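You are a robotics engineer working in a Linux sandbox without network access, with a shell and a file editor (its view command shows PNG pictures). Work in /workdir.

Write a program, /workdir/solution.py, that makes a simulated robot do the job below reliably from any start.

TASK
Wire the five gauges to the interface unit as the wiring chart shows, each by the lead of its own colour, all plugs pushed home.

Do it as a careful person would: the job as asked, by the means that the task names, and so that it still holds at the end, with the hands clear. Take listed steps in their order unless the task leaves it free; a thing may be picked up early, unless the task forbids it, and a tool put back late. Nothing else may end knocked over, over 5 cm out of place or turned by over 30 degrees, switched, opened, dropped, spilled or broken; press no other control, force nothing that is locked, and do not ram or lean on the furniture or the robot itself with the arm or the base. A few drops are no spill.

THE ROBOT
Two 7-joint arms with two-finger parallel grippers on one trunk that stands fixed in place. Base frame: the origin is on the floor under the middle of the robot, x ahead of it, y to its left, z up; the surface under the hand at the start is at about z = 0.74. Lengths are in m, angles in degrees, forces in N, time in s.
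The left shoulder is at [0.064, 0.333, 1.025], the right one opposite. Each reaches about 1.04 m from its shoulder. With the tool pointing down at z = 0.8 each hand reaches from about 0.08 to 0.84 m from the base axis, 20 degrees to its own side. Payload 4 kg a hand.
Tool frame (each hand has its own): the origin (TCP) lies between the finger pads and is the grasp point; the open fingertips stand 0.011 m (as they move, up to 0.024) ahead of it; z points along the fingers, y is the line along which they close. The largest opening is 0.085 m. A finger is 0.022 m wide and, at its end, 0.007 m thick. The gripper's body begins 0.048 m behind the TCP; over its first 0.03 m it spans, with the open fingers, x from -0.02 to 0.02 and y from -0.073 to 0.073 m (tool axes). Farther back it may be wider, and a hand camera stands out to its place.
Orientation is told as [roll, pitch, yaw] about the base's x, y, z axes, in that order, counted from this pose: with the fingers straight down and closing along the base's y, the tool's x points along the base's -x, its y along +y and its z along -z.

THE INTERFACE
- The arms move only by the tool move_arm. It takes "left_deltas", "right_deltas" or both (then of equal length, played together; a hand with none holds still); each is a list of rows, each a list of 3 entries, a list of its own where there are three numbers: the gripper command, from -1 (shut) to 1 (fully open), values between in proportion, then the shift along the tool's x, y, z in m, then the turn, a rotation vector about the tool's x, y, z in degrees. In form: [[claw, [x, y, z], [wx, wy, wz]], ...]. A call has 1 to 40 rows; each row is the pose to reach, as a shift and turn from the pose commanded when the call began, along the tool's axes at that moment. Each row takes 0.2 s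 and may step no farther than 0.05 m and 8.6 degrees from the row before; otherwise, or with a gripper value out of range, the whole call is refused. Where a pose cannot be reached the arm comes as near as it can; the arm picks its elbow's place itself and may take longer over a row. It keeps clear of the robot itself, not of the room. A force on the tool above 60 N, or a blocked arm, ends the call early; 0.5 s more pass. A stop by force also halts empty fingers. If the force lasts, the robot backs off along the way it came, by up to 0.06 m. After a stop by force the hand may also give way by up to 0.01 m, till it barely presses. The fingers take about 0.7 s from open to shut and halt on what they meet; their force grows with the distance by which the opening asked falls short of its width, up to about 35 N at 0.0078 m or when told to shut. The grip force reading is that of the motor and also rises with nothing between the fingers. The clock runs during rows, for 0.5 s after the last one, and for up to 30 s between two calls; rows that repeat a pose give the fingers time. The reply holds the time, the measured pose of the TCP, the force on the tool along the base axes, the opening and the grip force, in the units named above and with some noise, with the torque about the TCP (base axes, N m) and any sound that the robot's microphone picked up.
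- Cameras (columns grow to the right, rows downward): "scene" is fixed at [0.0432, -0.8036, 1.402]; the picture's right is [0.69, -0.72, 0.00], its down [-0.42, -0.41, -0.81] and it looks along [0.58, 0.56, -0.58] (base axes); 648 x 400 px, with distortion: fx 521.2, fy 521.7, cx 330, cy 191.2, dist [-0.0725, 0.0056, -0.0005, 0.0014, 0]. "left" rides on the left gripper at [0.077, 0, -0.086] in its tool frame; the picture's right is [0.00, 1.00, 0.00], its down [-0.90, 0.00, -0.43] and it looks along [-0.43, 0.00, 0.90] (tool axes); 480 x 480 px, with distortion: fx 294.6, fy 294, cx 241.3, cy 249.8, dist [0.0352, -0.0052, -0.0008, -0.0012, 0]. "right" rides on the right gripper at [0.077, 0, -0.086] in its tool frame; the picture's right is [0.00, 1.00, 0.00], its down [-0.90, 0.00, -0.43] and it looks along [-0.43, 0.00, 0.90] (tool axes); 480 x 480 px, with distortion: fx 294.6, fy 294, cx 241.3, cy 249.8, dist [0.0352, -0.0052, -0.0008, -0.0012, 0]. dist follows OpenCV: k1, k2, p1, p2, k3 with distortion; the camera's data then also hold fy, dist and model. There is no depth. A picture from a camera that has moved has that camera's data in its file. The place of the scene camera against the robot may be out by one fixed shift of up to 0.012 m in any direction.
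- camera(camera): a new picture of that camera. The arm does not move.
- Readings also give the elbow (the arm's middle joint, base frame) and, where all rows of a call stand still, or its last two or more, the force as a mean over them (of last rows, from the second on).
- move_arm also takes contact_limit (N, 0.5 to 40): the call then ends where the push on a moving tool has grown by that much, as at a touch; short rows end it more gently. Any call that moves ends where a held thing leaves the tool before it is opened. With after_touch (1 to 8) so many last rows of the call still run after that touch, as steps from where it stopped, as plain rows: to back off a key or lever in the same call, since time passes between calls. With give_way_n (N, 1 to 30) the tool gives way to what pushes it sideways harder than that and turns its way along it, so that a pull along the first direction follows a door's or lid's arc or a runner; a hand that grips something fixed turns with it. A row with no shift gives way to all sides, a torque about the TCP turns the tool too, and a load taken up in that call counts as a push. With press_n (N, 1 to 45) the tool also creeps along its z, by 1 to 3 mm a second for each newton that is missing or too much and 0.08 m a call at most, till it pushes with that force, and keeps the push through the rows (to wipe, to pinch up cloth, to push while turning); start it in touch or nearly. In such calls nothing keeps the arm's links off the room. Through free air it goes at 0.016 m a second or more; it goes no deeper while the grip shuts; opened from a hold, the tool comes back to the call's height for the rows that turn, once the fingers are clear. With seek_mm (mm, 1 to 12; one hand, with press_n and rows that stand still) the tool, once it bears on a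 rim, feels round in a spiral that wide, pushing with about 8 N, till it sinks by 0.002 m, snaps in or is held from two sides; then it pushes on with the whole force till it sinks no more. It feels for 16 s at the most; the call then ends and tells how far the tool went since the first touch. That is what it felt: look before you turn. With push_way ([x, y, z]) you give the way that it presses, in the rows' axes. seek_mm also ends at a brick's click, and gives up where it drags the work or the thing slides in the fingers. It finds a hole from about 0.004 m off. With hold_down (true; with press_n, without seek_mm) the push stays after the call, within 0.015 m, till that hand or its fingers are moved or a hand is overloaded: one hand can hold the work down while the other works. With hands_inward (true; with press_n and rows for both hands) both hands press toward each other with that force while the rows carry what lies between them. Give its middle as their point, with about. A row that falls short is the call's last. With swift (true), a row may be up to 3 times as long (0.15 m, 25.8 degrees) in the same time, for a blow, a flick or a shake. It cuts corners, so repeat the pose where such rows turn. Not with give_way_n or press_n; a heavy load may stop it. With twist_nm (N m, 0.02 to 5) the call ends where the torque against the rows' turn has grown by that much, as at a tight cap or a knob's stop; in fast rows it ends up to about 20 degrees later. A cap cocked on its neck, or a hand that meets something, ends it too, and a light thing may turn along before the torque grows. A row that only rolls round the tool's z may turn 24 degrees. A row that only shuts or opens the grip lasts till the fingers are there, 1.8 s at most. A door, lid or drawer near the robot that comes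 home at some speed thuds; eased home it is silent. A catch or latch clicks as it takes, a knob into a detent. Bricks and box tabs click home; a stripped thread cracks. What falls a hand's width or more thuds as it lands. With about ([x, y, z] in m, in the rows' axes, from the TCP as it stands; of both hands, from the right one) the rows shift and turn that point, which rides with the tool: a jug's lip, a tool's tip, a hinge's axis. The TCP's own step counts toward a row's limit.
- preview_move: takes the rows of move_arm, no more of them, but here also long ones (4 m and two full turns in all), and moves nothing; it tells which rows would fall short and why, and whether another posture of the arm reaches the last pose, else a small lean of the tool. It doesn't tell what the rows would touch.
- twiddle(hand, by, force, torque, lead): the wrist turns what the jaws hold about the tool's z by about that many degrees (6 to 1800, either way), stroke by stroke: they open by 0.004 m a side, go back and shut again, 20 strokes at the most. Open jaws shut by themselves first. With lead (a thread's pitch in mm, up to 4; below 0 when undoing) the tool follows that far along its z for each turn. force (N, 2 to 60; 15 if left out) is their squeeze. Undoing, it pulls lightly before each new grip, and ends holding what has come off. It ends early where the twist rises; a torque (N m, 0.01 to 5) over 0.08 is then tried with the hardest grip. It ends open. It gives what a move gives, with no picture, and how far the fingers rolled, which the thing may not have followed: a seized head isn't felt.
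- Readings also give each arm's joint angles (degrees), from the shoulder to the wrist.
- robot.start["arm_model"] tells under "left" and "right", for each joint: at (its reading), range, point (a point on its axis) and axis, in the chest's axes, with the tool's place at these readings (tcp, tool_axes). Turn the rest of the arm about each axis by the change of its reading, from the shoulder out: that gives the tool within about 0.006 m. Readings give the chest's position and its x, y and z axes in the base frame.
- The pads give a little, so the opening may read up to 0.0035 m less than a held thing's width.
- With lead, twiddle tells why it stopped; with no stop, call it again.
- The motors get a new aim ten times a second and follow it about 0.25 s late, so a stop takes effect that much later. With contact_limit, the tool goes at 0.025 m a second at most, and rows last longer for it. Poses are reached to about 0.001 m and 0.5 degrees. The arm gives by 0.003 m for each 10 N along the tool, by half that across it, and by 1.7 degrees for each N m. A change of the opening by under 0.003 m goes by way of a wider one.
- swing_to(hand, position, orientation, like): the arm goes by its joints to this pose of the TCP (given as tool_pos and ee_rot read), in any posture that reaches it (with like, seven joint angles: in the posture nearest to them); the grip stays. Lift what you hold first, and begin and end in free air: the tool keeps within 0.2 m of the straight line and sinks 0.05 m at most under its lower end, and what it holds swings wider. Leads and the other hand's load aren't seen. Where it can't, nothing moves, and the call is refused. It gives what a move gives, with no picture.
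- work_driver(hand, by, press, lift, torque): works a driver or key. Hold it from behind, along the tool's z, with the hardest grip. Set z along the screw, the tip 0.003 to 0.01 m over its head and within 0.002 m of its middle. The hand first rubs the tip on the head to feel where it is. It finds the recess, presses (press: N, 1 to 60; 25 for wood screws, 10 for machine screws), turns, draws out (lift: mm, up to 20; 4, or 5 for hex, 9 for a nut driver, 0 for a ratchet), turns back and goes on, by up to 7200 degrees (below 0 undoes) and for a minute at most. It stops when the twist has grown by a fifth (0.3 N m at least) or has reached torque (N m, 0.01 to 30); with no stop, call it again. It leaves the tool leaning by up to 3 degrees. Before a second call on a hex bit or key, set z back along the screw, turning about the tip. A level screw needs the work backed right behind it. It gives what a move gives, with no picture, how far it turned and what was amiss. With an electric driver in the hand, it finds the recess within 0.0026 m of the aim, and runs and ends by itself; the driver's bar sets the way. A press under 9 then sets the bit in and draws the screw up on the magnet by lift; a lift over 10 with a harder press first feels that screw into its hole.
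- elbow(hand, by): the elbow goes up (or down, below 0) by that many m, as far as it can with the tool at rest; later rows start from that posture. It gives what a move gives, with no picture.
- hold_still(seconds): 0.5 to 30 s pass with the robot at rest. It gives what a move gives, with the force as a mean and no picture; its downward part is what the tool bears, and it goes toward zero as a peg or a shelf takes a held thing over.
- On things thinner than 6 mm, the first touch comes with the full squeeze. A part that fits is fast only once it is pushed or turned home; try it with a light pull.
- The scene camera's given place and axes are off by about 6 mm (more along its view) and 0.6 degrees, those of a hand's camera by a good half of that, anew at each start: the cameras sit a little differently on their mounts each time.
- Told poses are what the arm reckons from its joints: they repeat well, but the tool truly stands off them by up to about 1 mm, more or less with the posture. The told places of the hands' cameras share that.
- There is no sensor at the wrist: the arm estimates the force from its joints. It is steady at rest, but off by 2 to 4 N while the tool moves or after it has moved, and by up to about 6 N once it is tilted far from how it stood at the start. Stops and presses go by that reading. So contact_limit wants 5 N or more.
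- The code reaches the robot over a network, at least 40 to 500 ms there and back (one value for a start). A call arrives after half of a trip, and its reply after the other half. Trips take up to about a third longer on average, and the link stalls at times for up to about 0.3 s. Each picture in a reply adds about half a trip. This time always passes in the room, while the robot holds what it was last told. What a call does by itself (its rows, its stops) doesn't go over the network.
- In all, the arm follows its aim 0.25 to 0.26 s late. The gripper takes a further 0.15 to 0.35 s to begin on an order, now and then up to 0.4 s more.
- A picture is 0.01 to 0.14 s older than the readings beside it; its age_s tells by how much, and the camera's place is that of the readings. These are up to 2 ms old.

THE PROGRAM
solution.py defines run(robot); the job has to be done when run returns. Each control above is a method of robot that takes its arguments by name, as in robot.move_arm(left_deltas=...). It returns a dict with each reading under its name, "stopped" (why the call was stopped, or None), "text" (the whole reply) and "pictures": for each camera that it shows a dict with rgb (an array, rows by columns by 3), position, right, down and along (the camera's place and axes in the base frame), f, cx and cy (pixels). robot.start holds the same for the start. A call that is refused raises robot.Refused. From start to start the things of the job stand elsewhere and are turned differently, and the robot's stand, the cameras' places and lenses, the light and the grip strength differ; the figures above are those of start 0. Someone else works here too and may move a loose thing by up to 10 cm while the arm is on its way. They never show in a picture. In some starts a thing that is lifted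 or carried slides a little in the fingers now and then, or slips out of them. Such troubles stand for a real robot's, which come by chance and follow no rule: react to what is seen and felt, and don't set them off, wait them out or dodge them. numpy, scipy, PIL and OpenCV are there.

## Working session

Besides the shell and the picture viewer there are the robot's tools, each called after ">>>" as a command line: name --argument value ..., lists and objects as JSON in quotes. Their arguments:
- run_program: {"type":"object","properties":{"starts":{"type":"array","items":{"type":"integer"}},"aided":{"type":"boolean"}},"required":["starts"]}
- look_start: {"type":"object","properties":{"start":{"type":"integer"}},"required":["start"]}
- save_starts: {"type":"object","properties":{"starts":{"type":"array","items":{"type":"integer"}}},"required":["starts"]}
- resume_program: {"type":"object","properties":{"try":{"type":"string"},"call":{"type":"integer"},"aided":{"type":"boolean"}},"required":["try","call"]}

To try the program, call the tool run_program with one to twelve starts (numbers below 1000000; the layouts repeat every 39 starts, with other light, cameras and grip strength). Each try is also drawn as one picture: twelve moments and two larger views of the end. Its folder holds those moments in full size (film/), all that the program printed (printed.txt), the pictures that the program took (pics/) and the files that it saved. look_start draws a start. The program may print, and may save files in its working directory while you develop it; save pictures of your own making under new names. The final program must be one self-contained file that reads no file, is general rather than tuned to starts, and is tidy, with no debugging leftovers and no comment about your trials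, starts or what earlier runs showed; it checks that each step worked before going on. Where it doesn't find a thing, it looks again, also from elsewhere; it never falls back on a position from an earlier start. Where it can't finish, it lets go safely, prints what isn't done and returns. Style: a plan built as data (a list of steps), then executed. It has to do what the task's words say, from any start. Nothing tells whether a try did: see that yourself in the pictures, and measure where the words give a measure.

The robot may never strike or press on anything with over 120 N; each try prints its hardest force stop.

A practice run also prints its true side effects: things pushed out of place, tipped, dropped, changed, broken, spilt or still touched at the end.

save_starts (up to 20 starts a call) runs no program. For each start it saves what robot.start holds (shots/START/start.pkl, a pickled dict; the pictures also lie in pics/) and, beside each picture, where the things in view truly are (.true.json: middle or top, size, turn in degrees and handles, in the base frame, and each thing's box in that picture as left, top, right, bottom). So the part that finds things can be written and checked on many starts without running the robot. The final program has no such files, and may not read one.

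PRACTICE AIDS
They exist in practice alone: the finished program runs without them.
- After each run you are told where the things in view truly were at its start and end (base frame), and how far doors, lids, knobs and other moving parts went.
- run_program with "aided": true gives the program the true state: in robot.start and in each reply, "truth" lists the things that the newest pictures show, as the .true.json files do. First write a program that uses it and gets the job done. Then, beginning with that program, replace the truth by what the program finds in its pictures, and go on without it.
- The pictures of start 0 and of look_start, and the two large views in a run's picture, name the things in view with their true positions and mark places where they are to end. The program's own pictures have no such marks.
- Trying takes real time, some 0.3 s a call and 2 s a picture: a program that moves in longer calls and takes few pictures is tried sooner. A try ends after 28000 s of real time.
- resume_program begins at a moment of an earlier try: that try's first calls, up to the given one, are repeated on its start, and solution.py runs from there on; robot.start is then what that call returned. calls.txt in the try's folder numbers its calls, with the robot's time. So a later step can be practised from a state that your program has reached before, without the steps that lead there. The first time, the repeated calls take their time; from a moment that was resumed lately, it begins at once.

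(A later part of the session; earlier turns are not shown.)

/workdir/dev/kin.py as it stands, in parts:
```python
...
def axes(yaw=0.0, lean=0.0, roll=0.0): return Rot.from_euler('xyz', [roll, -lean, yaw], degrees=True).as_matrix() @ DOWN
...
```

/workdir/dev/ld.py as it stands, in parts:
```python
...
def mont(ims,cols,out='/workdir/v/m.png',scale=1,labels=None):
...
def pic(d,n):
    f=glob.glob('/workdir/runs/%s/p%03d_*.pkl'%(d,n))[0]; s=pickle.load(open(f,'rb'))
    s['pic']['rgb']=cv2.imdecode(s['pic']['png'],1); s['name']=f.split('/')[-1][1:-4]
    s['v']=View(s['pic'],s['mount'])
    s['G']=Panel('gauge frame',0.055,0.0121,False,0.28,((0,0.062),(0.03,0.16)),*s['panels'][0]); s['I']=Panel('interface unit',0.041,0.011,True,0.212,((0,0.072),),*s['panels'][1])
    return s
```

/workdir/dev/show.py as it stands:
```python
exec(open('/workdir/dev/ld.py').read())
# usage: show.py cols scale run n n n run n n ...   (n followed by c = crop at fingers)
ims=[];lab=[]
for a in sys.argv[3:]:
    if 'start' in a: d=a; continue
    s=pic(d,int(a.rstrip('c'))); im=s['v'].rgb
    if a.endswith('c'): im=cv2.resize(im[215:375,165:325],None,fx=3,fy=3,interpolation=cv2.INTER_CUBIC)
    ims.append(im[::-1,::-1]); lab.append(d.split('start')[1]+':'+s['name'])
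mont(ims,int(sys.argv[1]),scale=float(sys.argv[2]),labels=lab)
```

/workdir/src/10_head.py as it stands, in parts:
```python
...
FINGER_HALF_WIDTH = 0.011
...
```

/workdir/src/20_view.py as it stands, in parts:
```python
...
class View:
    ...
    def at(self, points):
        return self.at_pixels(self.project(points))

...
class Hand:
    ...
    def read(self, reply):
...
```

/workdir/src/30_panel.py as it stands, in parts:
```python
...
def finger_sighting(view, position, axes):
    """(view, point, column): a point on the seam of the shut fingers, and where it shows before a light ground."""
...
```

>>> run_program --starts '[1,2,4,6,7,10,11,13,15,16,17,18]' --aided true

```text
start 1: the program ran to its end; ended at 676 s after 334 calls; force stops 0; side effects: none; picture: runs/017_start1/film.png
truly, at the start (base frame, m): yellow lead middle [0.486, -0.221, 0.743]; yellow plug middle [0.603, -0.143, 0.747], turned -67.0 degrees; yellow plug middle [0.624, -0.19, 0.747], turned -67.0 degrees; red lead middle [0.419, -0.339, 0.742]; red plug middle [0.549, -0.284, 0.747], turned -78.0 degrees; red plug middle [0.56, -0.335, 0.747], turned -78.0 degrees; white lead middle [0.527, -0.451, 0.743]; white plug middle [0.639, -0.366, 0.747], turned -61.0 degrees; white plug middle [0.662, -0.412, 0.747], turned -69.0 degrees; green lead middle [0.513, -0.529, 0.743]; green plug middle [0.65, -0.498, 0.747], turned -86.0 degrees; green plug middle [0.653, -0.551, 0.747], turned -89.0 degrees; blue lead middle [0.515, -0.673, 0.743]; blue plug middle [0.65, -0.631, 0.747], turned -83.0 degrees; blue plug middle [0.656, -0.683, 0.747], turned -84.0 degrees; interface unit middle [0.74, -0.554, 0.776], turned -89.0 degrees
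truly, at the end (base frame, m): yellow lead middle [0.612, -0.483, 0.767]; yellow plug middle [0.7, -0.327, 0.774], turned -89.0 degrees; yellow plug middle [0.686, -0.637, 0.774], turned -89.0 degrees; red lead middle [0.589, -0.342, 0.755]; red plug middle [0.7, -0.162, 0.773], turned -88.0 degrees; red plug middle [0.684, -0.514, 0.774], turned -90.0 degrees; white lead middle [0.586, -0.449, 0.757]; white plug middle [0.7, -0.382, 0.774], turned 91.0 degrees; white plug middle [0.685, -0.555, 0.774], turned 90.0 degrees; green lead middle [0.569, -0.342, 0.751]; green plug middle [0.7, -0.217, 0.774], turned -89.0 degrees; green plug middle [0.684, -0.473, 0.774], turned -90.0 degrees; blue lead middle [0.582, -0.432, 0.757]; blue plug middle [0.7, -0.272, 0.774], turned -89.0 degrees; blue plug middle [0.685, -0.596, 0.774], turned -89.0 degrees; gauge frame middle [0.756, -0.272, 0.819], turned -90.0 degrees
t 675.9 pics 101 filled 10 snaps 10 pops 0 setbacks 1

start 2: the program ran to its end; ended at 677 s after 353 calls; force stops 0; side effects: none; picture: runs/017_start2/film.png
truly, at the start (base frame, m): yellow lead middle [0.382, -0.243, 0.739]; yellow plug middle [0.526, -0.187, 0.747], turned -74.0 degrees; yellow plug middle [0.503, -0.231, 0.747], turned -70.0 degrees; red lead middle [0.406, -0.313, 0.741]; red plug middle [0.533, -0.295, 0.747], turned -94.0 degrees; red plug middle [0.554, -0.338, 0.747], turned -92.0 degrees; white lead middle [0.452, -0.474, 0.743]; white plug middle [0.575, -0.401, 0.747], turned -69.0 degrees; white plug middle [0.581, -0.434, 0.747], turned -60.0 degrees; green lead middle [0.52, -0.505, 0.743]; green plug middle [0.658, -0.477, 0.747], turned -90.0 degrees; green plug middle [0.659, -0.529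, 0.747], turned -90.0 degrees; blue lead middle [0.51, -0.592, 0.743]; blue plug middle [0.65, -0.584, 0.747], turned -97.0 degrees; blue plug middle [0.644, -0.636, 0.747], turned -97.0 degrees; white lamp module middle [0.679, -0.015, 0.75], turned 90.0 degrees
truly, at the end (base frame, m): yellow lead middle [0.616, -0.476, 0.777]; yellow plug middle [0.685, -0.333, 0.774], turned -89.0 degrees; yellow plug middle [0.695, -0.637, 0.774], turned -89.0 degrees; red lead middle [0.616, -0.368, 0.77]; red plug middle [0.683, -0.17, 0.774], turned -84.0 degrees; red plug middle [0.688, -0.515, 0.774], turned -89.0 degrees; white lead middle [0.582, -0.441, 0.754]; white plug middle [0.686, -0.388, 0.774], turned -90.0 degrees; white plug middle [0.691, -0.556, 0.774], turned -88.0 degrees; green lead middle [0.595, -0.398, 0.761]; green plug middle [0.684, -0.224, 0.774], turned -87.0 degrees; green plug middle [0.686, -0.475, 0.774], turned -87.0 degrees; blue lead middle [0.589, -0.458, 0.759]; blue plug middle [0.684, -0.279, 0.774], turned -86.0 degrees; blue plug middle [0.693, -0.597, 0.774], turned -87.0 degrees; gauge frame middle [0.741, -0.277, 0.819], turned -89.0 degrees
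t 676.4 pics 106 filled 10 snaps 10 pops 0 setbacks 1

start 4: the program ran to its end; ended at 1101 s after 647 calls; force stops 0; side effects: none; picture: runs/017_start4/film.png
truly, at the start (base frame, m): yellow lead middle [0.413, -0.087, 0.743]; yellow plug middle [0.551, -0.114, 0.747], turned -112.0 degrees; yellow plug middle [0.532, -0.162, 0.747], turned -112.0 degrees; red lead middle [0.394, -0.228, 0.743]; red plug middle [0.535, -0.214, 0.747], turned -95.0 degrees; red plug middle [0.53, -0.265, 0.747], turned -95.0 degrees; white lead middle [0.414, -0.386, 0.743]; white plug middle [0.545, -0.331, 0.747], turned -80.0 degrees; white plug middle [0.553, -0.381, 0.747], turned -82.0 degrees; green lead middle [0.437, -0.429, 0.743]; green plug middle [0.568, -0.43, 0.747], turned -94.0 degrees; green plug middle [0.579, -0.467, 0.747], turned -104.0 degrees; blue lead middle [0.44, -0.534, 0.743]; blue plug middle [0.578, -0.562, 0.747], turned -112.0 degrees; blue plug middle [0.559, -0.61, 0.747], turned -112.0 degrees; white lamp module middle [0.629, 0.035, 0.75], turned 90.0 degrees
truly, at the end (base frame, m): yellow lead middle [0.547, -0.454, 0.782]; yellow plug middle [0.645, -0.291, 0.774], turned -87.0 degrees; yellow plug middle [0.585, -0.553, 0.774], turned 75.0 degrees; red lead middle [0.469, -0.444, 0.758]; red plug middle [0.407, -0.268, 0.747], turned -13.0 degrees; red plug middle [0.618, -0.435, 0.774], turned -105.0 degrees; white lead middle [0.514, -0.371, 0.762]; white plug middle [0.645, -0.344, 0.774], turned 90.0 degrees; white plug middle [0.607, -0.474, 0.774], turned 73.0 degrees; green lead middle [0.528, -0.284, 0.762]; green plug middle [0.645, -0.18, 0.773], turned -89.0 degrees; green plug middle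 [0.631, -0.395, 0.774], turned -107.0 degrees; blue lead middle [0.623, -0.362, 0.797]; blue plug middle [0.525, -0.197, 0.751], turned -116.0 degrees; blue plug middle [0.595, -0.513, 0.774], turned -107.0 degrees; gauge frame middle [0.701, -0.234, 0.819], turned -90.0 degrees
IT'
           ^^^^^^^^^^^^^
AssertionError: DEV TIME LIMIT

t 1100.7 pics 188 filled 8 snaps 12 pops 4 setbacks 11

start 6: the program ran to its end; ended at 591 s after 357 calls; force stops 0; side effects: none; picture: runs/017_start6/film.png
truly, at the start (base frame, m): yellow lead middle [0.393, -0.086, 0.74]; yellow plug middle [0.533, -0.083, 0.747], turned -99.0 degrees; yellow plug middle [0.525, -0.134, 0.747], turned -99.0 degrees; red lead middle [0.511, -0.254, 0.743]; red plug middle [0.636, -0.188, 0.747], turned -73.0 degrees; red plug middle [0.651, -0.238, 0.747], turned -73.0 degrees; white lead middle [0.451, -0.351, 0.743]; white plug middle [0.577, -0.283, 0.747], turned -71.0 degrees; white plug middle [0.588, -0.334, 0.747], turned -80.0 degrees; green lead middle [0.528, -0.425, 0.743]; green plug middle [0.667, -0.397, 0.747], turned -89.0 degrees; green plug middle [0.665, -0.449, 0.747], turned -89.0 degrees; blue lead middle [0.563, -0.669, 0.743]; blue plug middle [0.659, -0.566, 0.747], turned -54.0 degrees; blue plug middle [0.69, -0.608, 0.747], turned -54.0 degrees; white lamp module middle [0.679, 0.085, 0.75], turned 90.0 degrees
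truly, at the end (base frame, m): yellow lead middle [0.611, -0.384, 0.765]; yellow plug middle [0.686, -0.235, 0.774], turned -90.0 degrees; yellow plug middle [0.7, -0.53, 0.774], turned 123.0 degrees; red lead middle [0.585, -0.241, 0.757]; red plug middle [0.686, -0.071, 0.774], turned -89.0 degrees; red plug middle [0.7, -0.407, 0.774], turned -91.0 degrees; white lead middle [0.559, -0.375, 0.753]; white plug middle [0.685, -0.29, 0.774], turned -90.0 degrees; white plug middle [0.7, -0.448, 0.774], turned -90.0 degrees; green lead middle [0.568, -0.256, 0.752]; green plug middle [0.686, -0.125, 0.774], turned -90.0 degrees; green plug middle [0.7, -0.366, 0.774], turned -90.0 degrees; blue lead middle [0.615, -0.336, 0.767]; blue plug middle [0.686, -0.18, 0.774], turned -90.0 degrees; blue plug middle [0.699, -0.489, 0.774], turned -91.0 degrees; gauge frame middle [0.741, -0.18, 0.819], turned -90.0 degrees
t 591.1 pics 108 filled 10 snaps 10 pops 0 setbacks 2

start 7: the program ran to its end; ended at 513 s after 319 calls; force stops 0; side effects: none; picture: runs/017_start7/film.png
truly, at the start (base frame, m): yellow lead middle [0.392, -0.144, 0.743]; yellow plug middle [0.532, -0.125, 0.747], turned -93.0 degrees; yellow plug middle [0.53, -0.177, 0.747], turned -93.0 degrees; red lead middle [0.341, -0.221, 0.743]; red plug middle [0.481, -0.238, 0.747], turned -108.0 degrees; red plug middle [0.465, -0.288, 0.747], turned -108.0 degrees; white lead middle [0.393, -0.397, 0.744]; white plug middle [0.524, -0.341, 0.747], turned -75.0 degrees; white plug middle [0.531, -0.392, 0.747], turned -81.0 degrees; green lead middle [0.366, -0.469, 0.744]; green plug middle [0.498, -0.445, 0.747], turned -89.0 degrees; green plug middle [0.51, -0.488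, 0.747], turned -90.0 degrees; blue lead middle [0.424, -0.636, 0.743]; blue plug middle [0.555, -0.584, 0.747], turned -79.0 degrees; blue plug middle [0.565, -0.635, 0.747], turned -79.0 degrees; interface unit middle [0.646, -0.489, 0.776], turned -91.0 degrees
truly, at the end (base frame, m): yellow lead middle [0.505, -0.411, 0.76]; yellow plug middle [0.6, -0.277, 0.774], turned -90.0 degrees; yellow plug middle [0.589, -0.57, 0.774], turned -91.0 degrees; red lead middle [0.488, -0.275, 0.754]; red plug middle [0.6, -0.112, 0.774], turned -89.0 degrees; red plug middle [0.591, -0.447, 0.774], turned -92.0 degrees; white lead middle [0.463, -0.404, 0.751]; white plug middle [0.6, -0.332, 0.774], turned -90.0 degrees; white plug middle [0.591, -0.488, 0.774], turned -92.0 degrees; green lead middle [0.522, -0.295, 0.769]; green plug middle [0.6, -0.167, 0.775], turned -89.0 degrees; green plug middle [0.593, -0.406, 0.774], turned -92.0 degrees; blue lead middle [0.52, -0.374, 0.764]; blue plug middle [0.6, -0.222, 0.774], turned -90.0 degrees; blue plug middle [0.589, -0.529, 0.774], turned -92.0 degrees; gauge frame middle [0.656, -0.222, 0.819], turned -90.0 degrees
t 513.1 pics 96 filled 10 snaps 10 pops 0 setbacks 0

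start 10: the program ran to its end; ended at 531 s after 331 calls; force stops 0; side effects: none; picture: runs/017_start10/film.png
truly, at the start (base frame, m): yellow lead middle [0.39, -0.18, 0.744]; yellow plug middle [0.521, -0.124, 0.747], turned -78.0 degrees; yellow plug middle [0.529, -0.178, 0.747], turned -80.0 degrees; red lead middle [0.432, -0.216, 0.743]; red plug middle [0.572, -0.23, 0.747], turned -105.0 degrees; red plug middle [0.557, -0.28, 0.747], turned -107.0 degrees; white lead middle [0.403, -0.452, 0.743]; white plug middle [0.537, -0.403, 0.747], turned -80.0 degrees; white plug middle [0.542, -0.456, 0.747], turned -82.0 degrees; green lead middle [0.468, -0.463, 0.743]; green plug middle [0.613, -0.44, 0.747], turned -90.0 degrees; green plug middle [0.599, -0.489, 0.747], turned -93.0 degrees; blue lead middle [0.457, -0.549, 0.743]; blue plug middle [0.591, -0.543, 0.747], turned -96.0 degrees; blue plug middle [0.595, -0.596, 0.747], turned -105.0 degrees; interface unit middle [0.699, -0.494, 0.776], turned -92.0 degrees
truly, at the end (base frame, m): yellow lead middle [0.552, -0.416, 0.764]; yellow plug middle [0.642, -0.275, 0.774], turned -88.0 degrees; yellow plug middle [0.64, -0.573, 0.774], turned -92.0 degrees; red lead middle [0.536, -0.287, 0.756]; red plug middle [0.638, -0.11, 0.774], turned -88.0 degrees; red plug middle [0.643, -0.45, 0.774], turned -92.0 degrees; white lead middle [0.518, -0.377, 0.753]; white plug middle [0.643, -0.33, 0.774], turned -89.0 degrees; white plug middle [0.642, -0.491, 0.774], turned -94.0 degrees; green lead middle [0.521, -0.31, 0.753]; green plug middle [0.639, -0.165, 0.774], turned -87.0 degrees; green plug middle [0.646, -0.41, 0.774], turned -92.0 degrees; blue lead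 middle [0.537, -0.391, 0.758]; blue plug middle [0.641, -0.22, 0.774], turned -88.0 degrees; blue plug middle [0.64, -0.532, 0.774], turned -92.0 degrees; gauge frame middle [0.697, -0.219, 0.819], turned -89.0 degrees
t 530.9 pics 101 filled 10 snaps 10 pops 0 setbacks 1

start 11: the program ran to its end; ended at 894 s after 511 calls; force stops 0; side effects: none; picture: runs/017_start11/film.png
truly, at the start (base frame, m): yellow lead middle [0.41, -0.14, 0.743]; yellow plug middle [0.546, -0.103, 0.747], turned -85.0 degrees; yellow plug middle [0.55, -0.155, 0.747], turned -85.0 degrees; red lead middle [0.343, -0.31, 0.744]; red plug middle [0.483, -0.295, 0.747], turned -94.0 degrees; red plug middle [0.479, -0.346, 0.747], turned -94.0 degrees; white lead middle [0.415, -0.342, 0.743]; white plug middle [0.553, -0.315, 0.747], turned -90.0 degrees; white plug middle [0.553, -0.367, 0.747], turned -90.0 degrees; green lead middle [0.427, -0.474, 0.743]; green plug middle [0.557, -0.419, 0.747], turned -77.0 degrees; green plug middle [0.568, -0.469, 0.747], turned -77.0 degrees; blue lead middle [0.4, -0.596, 0.743]; blue plug middle [0.534, -0.552, 0.747], turned -82.0 degrees; blue plug middle [0.54, -0.603, 0.747], turned -82.0 degrees; white lamp module middle [0.579, 0.035, 0.75], turned 90.0 degrees
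truly, at the end (base frame, m): yellow lead middle [0.477, -0.43, 0.757]; yellow plug middle [0.59, -0.285, 0.774], turned -89.0 degrees; yellow plug middle [0.6, -0.58, 0.774], turned -92.0 degrees; red lead middle [0.493, -0.3, 0.758]; red plug middle [0.589, -0.121, 0.774], turned -87.0 degrees; red plug middle [0.6, -0.457, 0.774], turned -90.0 degrees; white lead middle [0.482, -0.383, 0.756]; white plug middle [0.589, -0.34, 0.774], turned -90.0 degrees; white plug middle [0.6, -0.498, 0.774], turned 93.0 degrees; green lead middle [0.478, -0.314, 0.756]; green plug middle [0.589, -0.175, 0.774], turned -89.0 degrees; green plug middle [0.599, -0.416, 0.774], turned -90.0 degrees; blue lead middle [0.489, -0.367, 0.766]; blue plug middle [0.59, -0.23, 0.774], turned -90.0 degrees; blue plug middle [0.6, -0.539, 0.774], turned -90.0 degrees; gauge frame middle [0.646, -0.23, 0.819], turned -90.0 degrees
t 894.2 pics 147 filled 10 snaps 11 pops 1 setbacks 6

start 13: the program ran to its end; ended at 76 s after 43 calls; force stops 0; side effects: none; picture: runs/017_start13/film.png
truly, at the start (base frame, m): yellow lead middle [0.472, -0.205, 0.743]; yellow plug middle [0.586, -0.122, 0.747], turned -65.0 degrees; yellow plug middle [0.608, -0.17, 0.747], turned -65.0 degrees; red lead middle [0.508, -0.294, 0.744]; red plug middle [0.62, -0.218, 0.747], turned -70.0 degrees; red plug middle [0.655, -0.269, 0.747], turned -71.0 degrees; white lead middle [0.47, -0.267, 0.746]; white plug middle [0.604, -0.317, 0.747], turned -119.0 degrees; white plug middle [0.576, -0.353, 0.747], turned -122.0 degrees; green lead middle [0.485, -0.422, 0.743]; green plug middle [0.626, -0.408, 0.747], turned -95.0 degrees; green plug middle [0.621, -0.46, 0.747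], turned -95.0 degrees; blue lead middle [0.484, -0.532, 0.743]; blue plug middle [0.623, -0.511, 0.747], turned -92.0 degrees; blue plug middle [0.621, -0.563, 0.747], turned -92.0 degrees; white lamp module middle [0.679, 0.035, 0.75], turned 90.0 degrees
truly, at the end (base frame, m): yellow lead middle [0.472, -0.205, 0.743]; yellow plug middle [0.586, -0.122, 0.747], turned -65.0 degrees; yellow plug middle [0.608, -0.17, 0.747], turned -65.0 degrees; red lead middle [0.508, -0.294, 0.744]; red plug middle [0.62, -0.218, 0.747], turned -70.0 degrees; red plug middle [0.655, -0.269, 0.747], turned -71.0 degrees; white lead middle [0.47, -0.267, 0.746]; white plug middle [0.604, -0.317, 0.747], turned -119.0 degrees; white plug middle [0.576, -0.353, 0.747], turned -122.0 degrees; green lead middle [0.485, -0.422, 0.743]; green plug middle [0.626, -0.408, 0.747], turned -95.0 degrees; green plug middle [0.621, -0.46, 0.747], turned -95.0 degrees; blue lead middle [0.484, -0.532, 0.743]; blue plug middle [0.623, -0.511, 0.747], turned -92.0 degrees; blue plug middle [0.621, -0.563, 0.747], turned -92.0 degrees; interface unit middle [0.755, -0.49, 0.776], turned -90.0 degrees
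t 75.1 pics 20 filled 0 snaps 0 pops 0 setbacks 4 Not done: no gauge is wired.

start 15: the program ran to its end; ended at 579 s after 337 calls; force stops 0; side effects: none; picture: runs/017_start15/film.png
truly, at the start (base frame, m): yellow lead middle [0.461, -0.104, 0.743]; yellow plug middle [0.602, -0.102, 0.747], turned -100.0 degrees; yellow plug middle [0.593, -0.153, 0.747], turned -100.0 degrees; red lead middle [0.477, -0.219, 0.743]; red plug middle [0.618, -0.219, 0.747], turned -100.0 degrees; red plug middle [0.609, -0.27, 0.747], turned -100.0 degrees; white lead middle [0.489, -0.385, 0.743]; white plug middle [0.624, -0.344, 0.747], turned -84.0 degrees; white plug middle [0.629, -0.396, 0.747], turned -84.0 degrees; green lead middle [0.474, -0.471, 0.743]; green plug middle [0.621, -0.444, 0.747], turned -87.0 degrees; green plug middle [0.603, -0.493, 0.747], turned -86.0 degrees; blue lead middle [0.526, -0.548, 0.744]; blue plug middle [0.667, -0.551, 0.747], turned -100.0 degrees; blue plug middle [0.656, -0.603, 0.747], turned -103.0 degrees; white lamp module middle [0.679, 0.035, 0.75], turned 90.0 degrees
truly, at the end (base frame, m): yellow lead middle [0.597, -0.414, 0.773]; yellow plug middle [0.69, -0.278, 0.774], turned -90.0 degrees; yellow plug middle [0.701, -0.58, 0.774], turned -90.0 degrees; red lead middle [0.599, -0.296, 0.756]; red plug middle [0.691, -0.113, 0.774], turned -90.0 degrees; red plug middle [0.7, -0.457, 0.774], turned -91.0 degrees; white lead middle [0.606, -0.391, 0.77]; white plug middle [0.69, -0.333, 0.774], turned -90.0 degrees; white plug middle [0.7, -0.497, 0.774], turned -91.0 degrees; green lead middle [0.598, -0.319, 0.761]; green plug middle [0.689, -0.168, 0.774], turned -89.0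 degrees; green plug middle [0.7, -0.416, 0.774], turned -90.0 degrees; blue lead middle [0.61, -0.384, 0.765]; blue plug middle [0.691, -0.223, 0.774], turned -91.0 degrees; blue plug middle [0.7, -0.538, 0.773], turned -91.0 degrees; gauge frame middle [0.746, -0.223, 0.819], turned -90.0 degrees
t 579.2 pics 103 filled 10 snaps 10 pops 0 setbacks 0

start 16: the program ran to its end; ended at 729 s after 380 calls; force stops 0; side effects: none; picture: runs/017_start16/film.png
truly, at the start (base frame, m): yellow lead middle [0.446, -0.049, 0.743]; yellow plug middle [0.587, -0.062, 0.747], turned -106.0 degrees; yellow plug middle [0.572, -0.112, 0.747], turned -106.0 degrees; red lead middle [0.379, -0.167, 0.743]; red plug middle [0.529, -0.181, 0.747], turned -101.0 degrees; red plug middle [0.495, -0.22, 0.747], turned -95.0 degrees; white lead middle [0.408, -0.252, 0.743]; white plug middle [0.538, -0.272, 0.747], turned -114.0 degrees; white plug middle [0.538, -0.326, 0.747], turned -109.0 degrees; green lead middle [0.437, -0.374, 0.743]; green plug middle [0.578, -0.369, 0.747], turned -98.0 degrees; green plug middle [0.57, -0.42, 0.747], turned -100.0 degrees; blue lead middle [0.485, -0.428, 0.743]; blue plug middle [0.612, -0.488, 0.747], turned -127.0 degrees; blue plug middle [0.583, -0.53, 0.747], turned -126.0 degrees; interface unit middle [0.698, -0.455, 0.776], turned -89.0 degrees
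truly, at the end (base frame, m): yellow lead middle [0.564, -0.368, 0.775]; yellow plug middle [0.65, -0.227, 0.774], turned -90.0 degrees; yellow plug middle [0.644, -0.537, 0.774], turned -90.0 degrees; red lead middle [0.574, -0.249, 0.773]; red plug middle [0.642, -0.414, 0.774], turned -91.0 degrees; red plug middle [0.65, -0.063, 0.774], turned -87.0 degrees; white lead middle [0.543, -0.328, 0.774]; white plug middle [0.65, -0.282, 0.774], turned -90.0 degrees; white plug middle [0.642, -0.455, 0.774], turned -91.0 degrees; green lead middle [0.555, -0.272, 0.769]; green plug middle [0.649, -0.117, 0.774], turned 90.0 degrees; green plug middle [0.642, -0.374, 0.774], turned -90.0 degrees; blue lead middle [0.547, -0.33, 0.757]; blue plug middle [0.65, -0.172, 0.774], turned -90.0 degrees; blue plug middle [0.643, -0.497, 0.774], turned -89.0 degrees; gauge frame middle [0.706, -0.172, 0.819], turned -90.0 degrees
t 728.7 pics 109 filled 10 snaps 11 pops 1 setbacks 1

start 17: the program ran to its end; ended at 653 s after 404 calls; force stops 0; side effects: none; picture: runs/017_start17/film.png
truly, at the start (base frame, m): yellow lead middle [0.502, -0.097, 0.743]; yellow plug middle [0.636, -0.14, 0.747], turned -118.0 degrees; yellow plug middle [0.612, -0.185, 0.747], turned -118.0 degrees; red lead middle [0.426, -0.337, 0.742]; red plug middle [0.563, -0.302, 0.747], turned -86.0 degrees; red plug middle [0.566, -0.353, 0.747], turned -86.0 degrees; white lead middle [0.42, -0.446, 0.742]; white plug middle [0.562, -0.399, 0.747], turned -76.0 degrees; white plug middle [0.55, -0.456, 0.747], turned -80.0 degrees; green lead middle [0.465, -0.537, 0.743]; green plug middle [0.596, -0.499, 0.747], turned -78.0 degrees; green plug middle [0.609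, -0.55, 0.747], turned -89.0 degrees; blue lead middle [0.507, -0.622, 0.743]; blue plug middle [0.644, -0.593, 0.747], turned -88.0 degrees; blue plug middle [0.646, -0.645, 0.747], turned -88.0 degrees; white lamp module middle [0.679, -0.015, 0.75], turned 90.0 degrees
truly, at the end (base frame, m): yellow lead middle [0.631, -0.474, 0.783]; yellow plug middle [0.7, -0.328, 0.774], turned -87.0 degrees; yellow plug middle [0.694, -0.634, 0.774], turned -89.0 degrees; red lead middle [0.628, -0.338, 0.781]; red plug middle [0.699, -0.162, 0.774], turned 89.0 degrees; red plug middle [0.688, -0.511, 0.774], turned -90.0 degrees; white lead middle [0.603, -0.475, 0.772]; white plug middle [0.699, -0.383, 0.774], turned -87.0 degrees; white plug middle [0.691, -0.553, 0.774], turned 93.0 degrees; green lead middle [0.632, -0.402, 0.776]; green plug middle [0.699, -0.219, 0.774], turned -85.0 degrees; green plug middle [0.686, -0.471, 0.774], turned -86.0 degrees; blue lead middle [0.609, -0.459, 0.764]; blue plug middle [0.7, -0.272, 0.774], turned -88.0 degrees; blue plug middle [0.693, -0.594, 0.774], turned -87.0 degrees; gauge frame middle [0.756, -0.272, 0.819], turned -90.0 degrees
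t 653.3 pics 117 filled 10 snaps 11 pops 1 setbacks 3

start 18: the program ran to its end; ended at 548 s after 332 calls; force stops 0; side effects: none; picture: runs/017_start18/film.png
truly, at the start (base frame, m): yellow lead middle [0.453, -0.034, 0.743]; yellow plug middle [0.59, -0.065, 0.747], turned -113.0 degrees; yellow plug middle [0.57, -0.113, 0.747], turned -113.0 degrees; red lead middle [0.519, -0.163, 0.744]; red plug middle [0.657, -0.163, 0.747], turned -102.0 degrees; red plug middle [0.653, -0.213, 0.747], turned -102.0 degrees; white lead middle [0.504, -0.203, 0.743]; white plug middle [0.631, -0.266, 0.747], turned -125.0 degrees; white plug middle [0.597, -0.308, 0.747], turned -128.0 degrees; green lead middle [0.483, -0.372, 0.743]; green plug middle [0.624, -0.371, 0.747], turned -100.0 degrees; green plug middle [0.615, -0.422, 0.747], turned -100.0 degrees; blue lead middle [0.501, -0.52, 0.743]; blue plug middle [0.64, -0.501, 0.747], turned -93.0 degrees; blue plug middle [0.638, -0.553, 0.747], turned -93.0 degrees
truly, at the end (base frame, m): yellow lead middle [0.601, -0.335, 0.764]; yellow plug middle [0.699, -0.227, 0.774], turned -90.0 degrees; yellow plug middle [0.685, -0.521, 0.774], turned -97.0 degrees; red lead middle [0.59, -0.226, 0.757]; red plug middle [0.7, -0.062, 0.774], turned -89.0 degrees; red plug middle [0.698, -0.399, 0.774], turned -96.0 degrees; white lead middle [0.568, -0.334, 0.754]; white plug middle [0.7, -0.282, 0.774], turned -90.0 degrees; white plug middle [0.694, -0.44, 0.774], turned -95.0 degrees; green lead middle [0.589, -0.269, 0.758]; green plug middle [0.7, -0.117, 0.775], turned -86.0 degrees; green plug middle [0.702, -0.358, 0.774], turned -95.0 degrees; blue lead middle [0.581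, -0.315, 0.756]; blue plug middle [0.7, -0.172, 0.774], turned -89.0 degrees; blue plug middle [0.69, -0.48, 0.773], turned -96.0 degrees; gauge frame middle [0.756, -0.172, 0.819], turned -90.0 degrees
t 547.6 pics 100 filled 10 snaps 10 pops 0 setbacks 1
```

```bash
cd /workdir && sed -i 's/m=re.fullmatch(r.(\\w\\w) #\\d+ p\\d+ y\\S+ c(\\S+)( e\\\[.\*\\\])? ok.,o)/&/' dev/story.py && python3 dev/story.py '017*'
```

```text
017_start1 |
  gG #41 p16 y5 c0.0 !plug has to be laid down and taken aside | gI rI gG rG(1.0) wI wG bG yG bI yI(1.8)
017_start10 |
  gG #41 p16 y-1 c0.0 !plug has to be laid down and taken aside | wG gI gG(1.4) wI rI yG rG bG bI yI(2.4)
017_start11 | bI
  bG #68 p24 y-21 c1.1 e[0, -3, 15] stop(#76 close_on) !fingers closed on nothing |
  bG #90 p30 y-23 c1.1 ok POP1(#107 rise) | yI rG(1.6)
  gG #187 p60 y33 c2.6 CABLE !plug has to be laid down and taken aside | gG(1.1)
  press bG ok |
  bI #259 p77 y-60 c3.5 CABLE !plug has to be laid down and taken aside | gI
  rI #305 p90 y-16 c1.3 e[0, 3, 15] stop(#313 close_on) !plug has to be laid down and taken aside | bI(1.1) rI(0.7)
  wI #391 p113 y14 c2.6 CABLE !plug has to be laid down and taken aside |
  wI #410 p118 y-54 c0.0 !plug has to be laid down and taken aside | wI wG yG(0.8)
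017_start13 |
017_start15 | wI gI(1.2) gG(0.7) rI(0.9) wG yG rG(0.9) bG bI yI
017_start16 | gI rI bG wI(1.6) wG yG yI(2.4)
  gG #240 p72 y-4 c6.8 CABLE !plug has to be laid down and taken aside POP1(#246 set_aside) THUD(#250 face) | bI(2.6) rI(3.2) rG(1.6) gG
017_start17 | gI wG rI(1.1) bG gG(1.5) rG(1.8) bI
  wI #242 p72 y9 c5.9 CABLE !fingers closed on nothing |
  wI #260 p77 y12 c4.5 CABLE !plug has to be laid down and taken aside | yG wI
  yI #334 p98 y50 c1.6 e[0, 12, 15] POP1(#345 carry) ok |
  rG #364 p106 y-10 c2.0 REV !plug has to be laid down and taken aside | rG(0.8)
017_start18 | gI wI rI wG yG rG
  bG #203 p64 y-3 c0.0 stop(#208 close_on) ok | bI yI(1.0)
  gG #287 p88 y-26 c3.0 CABLE !plug has to be laid down and taken aside stop(#294 set_aside) BOX14 | gG
017_start2 |
  gG #43 p17 y0 c0.0 !plug has to be laid down and taken aside | gI rI(0.7) gG(1.5) rG bG bI wI wG yG yI(0.8)
017_start4 | gI wI
  gG #95 p32 y-22 c1.5 e[0, -6, 15] stop(#103 close_on) !fingers closed on nothing |
  gG #117 p38 y-13 c0.7 POP1(#125 carry) ok BOX14 |
  rI #146 p47 y-5 c4.8 CABLE !plug has to be laid down and taken aside |
  rI #165 p52 y15 c3.6 e[40, -9, 1] !fingers closed on nothing | rI(0.9) wG(1.2) rG gI yG bG bI
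  yI #381 p114 y44 c1.6 e[0, 12, 15] POP1(#392 carry) !plug has to be laid down and taken aside THUD(#397 rise) stop(#397 rise) |
  rG #414 p125 y-59 c4.9 REV !plug has to be laid down and taken aside POP1(#421 set_aside) BOX6 |
  wI #436 p131 y-64 c7.3 CABLE !plug has to be laid down and taken aside POP1(#442 set_aside) BOX67 |
  wI #457 p137 y-19 c0.9 e[0, 0, 15] !plug has to be laid down and taken aside |
  bG #483 p145 y16 c2.7 CABLE REV !plug has to be laid down and taken aside THUD(#493 face) |
  press bI ok BOX12 |
  wI #526 p155 y-31 c0.0 !plug has to be laid down and taken aside |
  yI #549 p163 y-97 c1.0 e[40, 0, 1] !plug has to be laid down and taken aside |
  yI #574 p170 y-94 c0.5 ok BOX7 |
  press yI ok |
  wI #624 p183 y21 c1.1 e[0, -3, 15] ok CRASH |
017_start6 |
  gG #41 p16 y1 c0.0 !plug has to be laid down and taken aside | gI wI(0.7) rI
  gG #146 p47 y75 c0.9 e[40, 0, 1] !plug has to be laid down and taken aside | bI wG rG gG yG bG yI(1.0)
017_start7 | wI gI(1.4) wG yG rG(0.9) gG rI(0.7) bI bG yI
```

```bash
cd /workdir && cut -c1-260 runs/017_start13/log.txt | tail -50
```

```text
#5 PIC 0 sight_fingers 
  > finger_sighting 170.9627403386043
#6 find_boxes t=23.6 [0.4221, -0.3504, 1.0136] [-0.1, -35.1, 0.1] F [-0.2, 0.2, 0.5] o 0.0847   J -91 35 -119 132 -115 -48 -63
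#7 PIC 1 find_boxes 
#8 find_boxes t=27.9 [0.6817, -0.2198, 0.9276] [-0.2, -14.7, 0.2] F [1.0, 0.6, -0.3] o 0.0847   J -18 56 -67 73 -119 -72 -48
#9 PIC 2 find_boxes 
  > calibrate (0.03, array([ 0.0269, -0.002 ,  0.0053,  0.0075, -0.0048, -0.0013]), [(array([ 0.7199, -0.1949,  0.7705]), 0.0), (array([ 0.7191, -0.4633,  0.7704]), -0.3)], 0.74)
#10 find_boxes t=30.9 [0.6567, -0.1503, 0.8925] [-0.2, -35.1, -34.8] F [-0.6, -0.6, 0.3] o 0.0847   J 13 48 -35 84 -110 -64 -110
#11 PIC 3 find_boxes 
  > calibrate (0.12, array([ 0.0304, -0.0166, -0.0093, -0.0144, -0.0029,  0.0011]), [(array([ 0.7039, -0.1908,  0.7752]), -0.1), (array([ 0.7012, -0.4577,  0.7762]), -0.7)], 0.74)
#12 find_boxes t=34.9 [0.6403, -0.2358, 0.8961] [-0.1, -35.1, 34.9] F [-0.7, 0.3, 0.5] o 0.0847   J -41 55 -71 104 -106 -33 -26
#13 PIC 4 find_boxes 
  > calibrate (0.12, array([ 0.0304, -0.0166, -0.0093, -0.0144, -0.0029,  0.0011]), [(array([ 0.7039, -0.1908,  0.7752]), -0.1), (array([ 0.7012, -0.4577,  0.7762]), -0.7)], 0.74)
#14 find_boxes t=38.0 [0.6378, -0.502, 0.8975] [0.0, -35.1, 34.4] F [-1.1, -1.2, 1.0] o 0.0847   J -69 71 -85 89 -121 -52 21
#15 PIC 5 find_boxes 
  > calibrate (0.33, array([ 0.0277, -0.0075,  0.0064,  0.0279, -0.0059,  0.0404]), [(array([ 0.7122, -0.1925,  0.7629]), -2.9), (array([ 0.699 , -0.46  ,  0.7593]), -4.2)], 0.74)
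#16 find_boxes t=42.2 [0.6386, -0.4113, 0.8802] [0.1, -35.2, -39.2] F [-0.1, -0.7, 1.6] o 0.0847   J 14 35 14 106 -131 -20 -86
#17 PIC 6 find_boxes 
  > calibrate (0.33, array([ 0.0277, -0.0075,  0.0064,  0.0279, -0.0059,  0.0404]), [(array([ 0.7122, -0.1925,  0.7629]), -2.9), (array([ 0.699 , -0.46  ,  0.7593]), -4.2)], 0.74)
#18 find_boxes t=45.0 [0.6803, -0.4596, 0.8647] [0.0, -20.1, -4.2] F [-0.5, -1.3, 0.8] o 0.0847   J -37 49 -44 84 -134 -42 -25
#19 PIC 7 find_boxes 
  > calibrate (0.33, array([ 0.0277, -0.0075,  0.0064,  0.0279, -0.0059,  0.0404]), [(array([ 0.7122, -0.1925,  0.7629]), -2.9), (array([ 0.699 , -0.46  ,  0.7593]), -4.2)], 0.74)
#20 read_wiring t=47.7 [0.6743, -0.4499, 0.9924] [0.2, -50.1, -0.3] F [-0.5, 0.1, 0.6] o 0.0847   J -35 26 -24 110 -122 4 -42
#21 PIC 8 read_wiring 
#22 read_wiring t=50.1 [0.6773, -0.5111, 1.0083] [0.2, -57.9, -0.4] F [-0.5, 0.1, 0.8] o 0.0847   J -39 27 -16 111 -122 19 -37
#23 PIC 9 read_wiring 
#24 read_wiring t=52.8 [0.687, -0.3912, 1.0092] [0.1, -57.9, -0.3] F [-1.7, 0.5, 2.0] o 0.0847   J -8 23 1 116 -153 19 -21
#25 PIC 10 read_wiring 
#26 read_wiring t=55.4 [0.5931, -0.4439, 1.0027] [0.1, -55.1, -0.1] F [-1.7, -1.3, 1.0] o 0.0847   J -30 16 -9 127 -134 22 -30
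#27 PIC 11 read_wiring 
PRINT read_wiring - the chart could not be read
#28 read_wiring t=57.8 [0.6749, -0.4499, 0.9923] [-0.1, -50.0, 0.2] F [-0.8, -1.3, -0.1] o 0.0847   J -36 26 -25 110 -119 4 -44
#29 PIC 12 read_wiring 
#30 read_wiring t=60.2 [0.6781, -0.5112, 1.0087] [0.2, -57.8, 0.1] F [-1.7, -0.2, 1.2] o 0.0847   J -39 27 -16 110 -120 19 -38
#31 PIC 13 read_wiring 
#32 read_wiring t=62.9 [0.6868, -0.3911, 1.0092] [0.1, -57.8, 0.1] F [-0.8, -0.3, 1.8] o 0.0847   J -9 23 1 116 -152 19 -22
#33 PIC 14 read_wiring 
#34 read_wiring t=65.3 [0.5932, -0.4437, 1.0024] [0.1, -55.3, -0.3] F [-1.4, 0.0, 1.2] o 0.0847   J -28 16 -7 128 -134 22 -29
#35 PIC 15 read_wiring 
PRINT read_wiring - the chart could not be read
#36 read_wiring t=67.8 [0.6746, -0.4505, 0.9929] [-0.1, -50.0, 0.2] F [-1.2, 0.2, 1.2] o 0.0847   J -36 26 -24 110 -118 4 -46
#37 PIC 16 read_wiring 
#38 read_wiring t=70.1 [0.6777, -0.5105, 1.0083] [0.1, -58.0, 0.0] F [-1.3, 0.4, 0.8] o 0.0847   J -39 27 -16 111 -122 20 -36
#39 PIC 17 read_wiring 
#40 read_wiring t=72.6 [0.6868, -0.3906, 1.0087] [0.0, -58.1, 0.0] F [-1.3, -0.1, 0.1] o 0.0847   J -9 23 1 116 -153 19 -20
#41 PIC 18 read_wiring 
#42 read_wiring t=75.1 [0.5941, -0.4437, 1.0026] [0.1, -55.0, -0.2] F [-1.8, -1.1, 1.6] o 0.0847   J -27 16 -6 127 -133 22 -31
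#43 PIC 19 read_wiring 
PRINT read_wiring - the chart could not be read
PRINT Not done: no gauge is wired.
```

```bash
cd /workdir && head -8 runs/017_start13/log.txt | cut -c1-200; grep -h finger_s runs/017*/log.txt | tr '\n' ' '; python3 dev/show.py 3 0.8 017_start13 0 1 017_start11 0
```

```text
#1 make_room t=3.2 [0.4276, -0.5709, 1.0597] [0.0, 0.0, 0.1] F [0.7, -0.4, -0.4] o 0.0851   J -14 19 27 83 -9 80 -138
#2 keep_posture t=8.1 [0.5197, -0.3505, 1.0201] [-0.3, -50.1, -0.1] F [-0.1, -1.8, 0.6] o 0.0851   J 68 41 114 137 -96 61 -84
#3 keep_posture t=19.0 [0.5201, -0.3503, 1.0201] [0.0, -49.8, 0.0] F [-0.4, -0.4, 0.5] o 0.0851   J -78 28 -95 134 -76 -32 -94
#4 sight_fingers t=21.1 [0.5201, -0.3503, 1.02] [-0.1, -49.8, 0.1] F [-0.3, -0.3, 0.6] o 0.0   J -78 28 -95 134 -76 -32 -94
#5 PIC 0 sight_fingers 
  > finger_sighting 170.9627403386043
#6 find_boxes t=23.6 [0.4221, -0.3504, 1.0136] [-0.1, -35.1, 0.1] F [-0.2, 0.2, 0.5] o 0.0847   J -91 35 -119 132 -115 -48 -63
#7 PIC 1 find_boxes 
  > finger_sighting 239.06458612219595   > finger_sighting 239.4689861972844   > finger_sighting 243.24061226431613   > finger_sighting 170.9627403386043   > finger_sighting 237.4722630190378   > finger_sighting 235.63448189487696   > finger_sighting 242.2846824210516   > finger_sighting 237.629106924809   > finger_sighting 244.69616916008013   > finger_sighting 242.49906650283947   > finger_sighting 239.69902037792255   > finger_sighting 237.57242018853253 
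```

View /workdir/v/m.png

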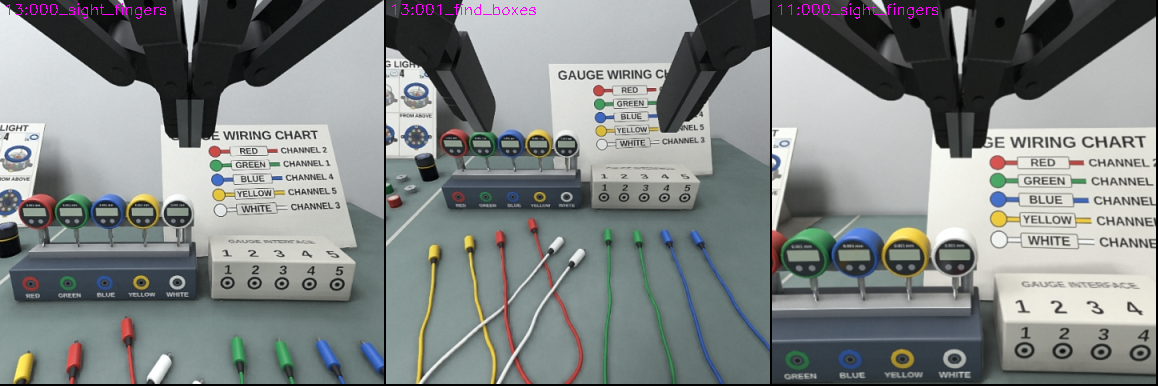

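```bash
cd /workdir && cat > /tmp/f.py <<'E'
exec(open('/workdir/dev/ld.py').read())
ims=[]
for d in sorted(glob.glob('runs/01[57]_*')):
    d=d.split('/')[-1]
    s=pic(d,0); v=s['v']; position,axes=s['pose']
    across, along = np.meshgrid(np.arange(-0.028, 0.028, 0.0002), np.arange(0.008, 0.02, 0.001))
    strip = position + np.dstack([0 * across + FINGER_HALF_WIDTH, across, along]) @ axes.T
    light = v.at(strip).max(-1)
    print(d,np.percentile(light,(5,80)), finger_sighting(v,position,axes)[2], axes.T@(v.told_position-position), v.focal, s['pic'].get('age_s'))
    ims.append(cv2.resize(light,None,fx=2,fy=3))
mont(ims,2)
E
python3 /tmp/f.py
```

```text
015_start14 [ 49.0477 249.9656] 238.5484188919172 [ 0.0773  0.0001 -0.0865] [294.6 294. ] 0.134
015_start25 [ 55.6875 203.    ] 249.26642108875407 [ 0.0766  0.0003 -0.0855] [294.6 294. ] 0.041
015_start3 [ 62.6562 228.2926] 243.9500364684334 [ 0.0764 -0.0001 -0.0855] [294.6 294. ] 0.025
015_start32 [ 29.25   230.9852] 235.9146624075857 [ 0.0772 -0.0004 -0.0864] [294.6 294. ] 0.03
015_start5 [ 19.4139 205.9492] 233.98577571779393 [ 0.077  -0.0002 -0.0859] [294.6 294. ] 0.037
015_start9 [ 63.8592 255.    ] 232.83386020075915 [ 0.0771  0.0006 -0.0863] [294.6 294. ] 0.106
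017_start1 [ 61.6838 228.0633] 239.322730971392 [ 0.0773  0.0006 -0.0865] [294.6 294. ] 0.137
017_start10 [ 76.0312 243.8953] 171.31426275048426 [ 0.0768 -0.0001 -0.0863] [294.6 294. ] 0.017
017_start11 [ 32.64  241.907] 243.31159675351617 [ 0.0769 -0.0005 -0.0859] [294.6 294. ] 0.02
017_start13 [ 88.5994 234.9375] 174.1040070010718 [ 0.0765 -0.     -0.0856] [294.6 294. ] 0.043
017_start15 [ 61.0705 213.5312] 237.3092272504052 [ 0.0769  0.0003 -0.086 ] [294.6 294. ] 0.026
017_start16 [ 73.4322 249.416 ] 235.62357077910843 [ 0.0773  0.0004 -0.0864] [294.6 294. ] 0.049
017_start17 [ 28.8807 249.1906] 242.30758132075246 [ 0.0767  0.0005 -0.0863] [294.6 294. ] 0.125
017_start18 [ 61.4209 227.3184] 238.2182548051718 [ 0.0767  0.0006 -0.0854] [294.6 294. ] 0.05
017_start2 [ 34.6991 254.5625] 244.6624332380086 [ 0.0771  0.0005 -0.0862] [294.6 294. ] 0.099
017_start4 [ 63.9176 227.7781] 242.18527771631514 [ 0.0773  0.0004 -0.0864] [294.6 294. ] 0.024
017_start6 [ 59.8736 211.    ] 239.85388974122958 [ 0.0773 -0.0001 -0.0865] [294.6 294. ] 0.052
017_start7 [ 24.6019 232.1602] 237.4812369168506 [ 0.077  -0.0003 -0.0865] [294.6 294. ] 0.032
```

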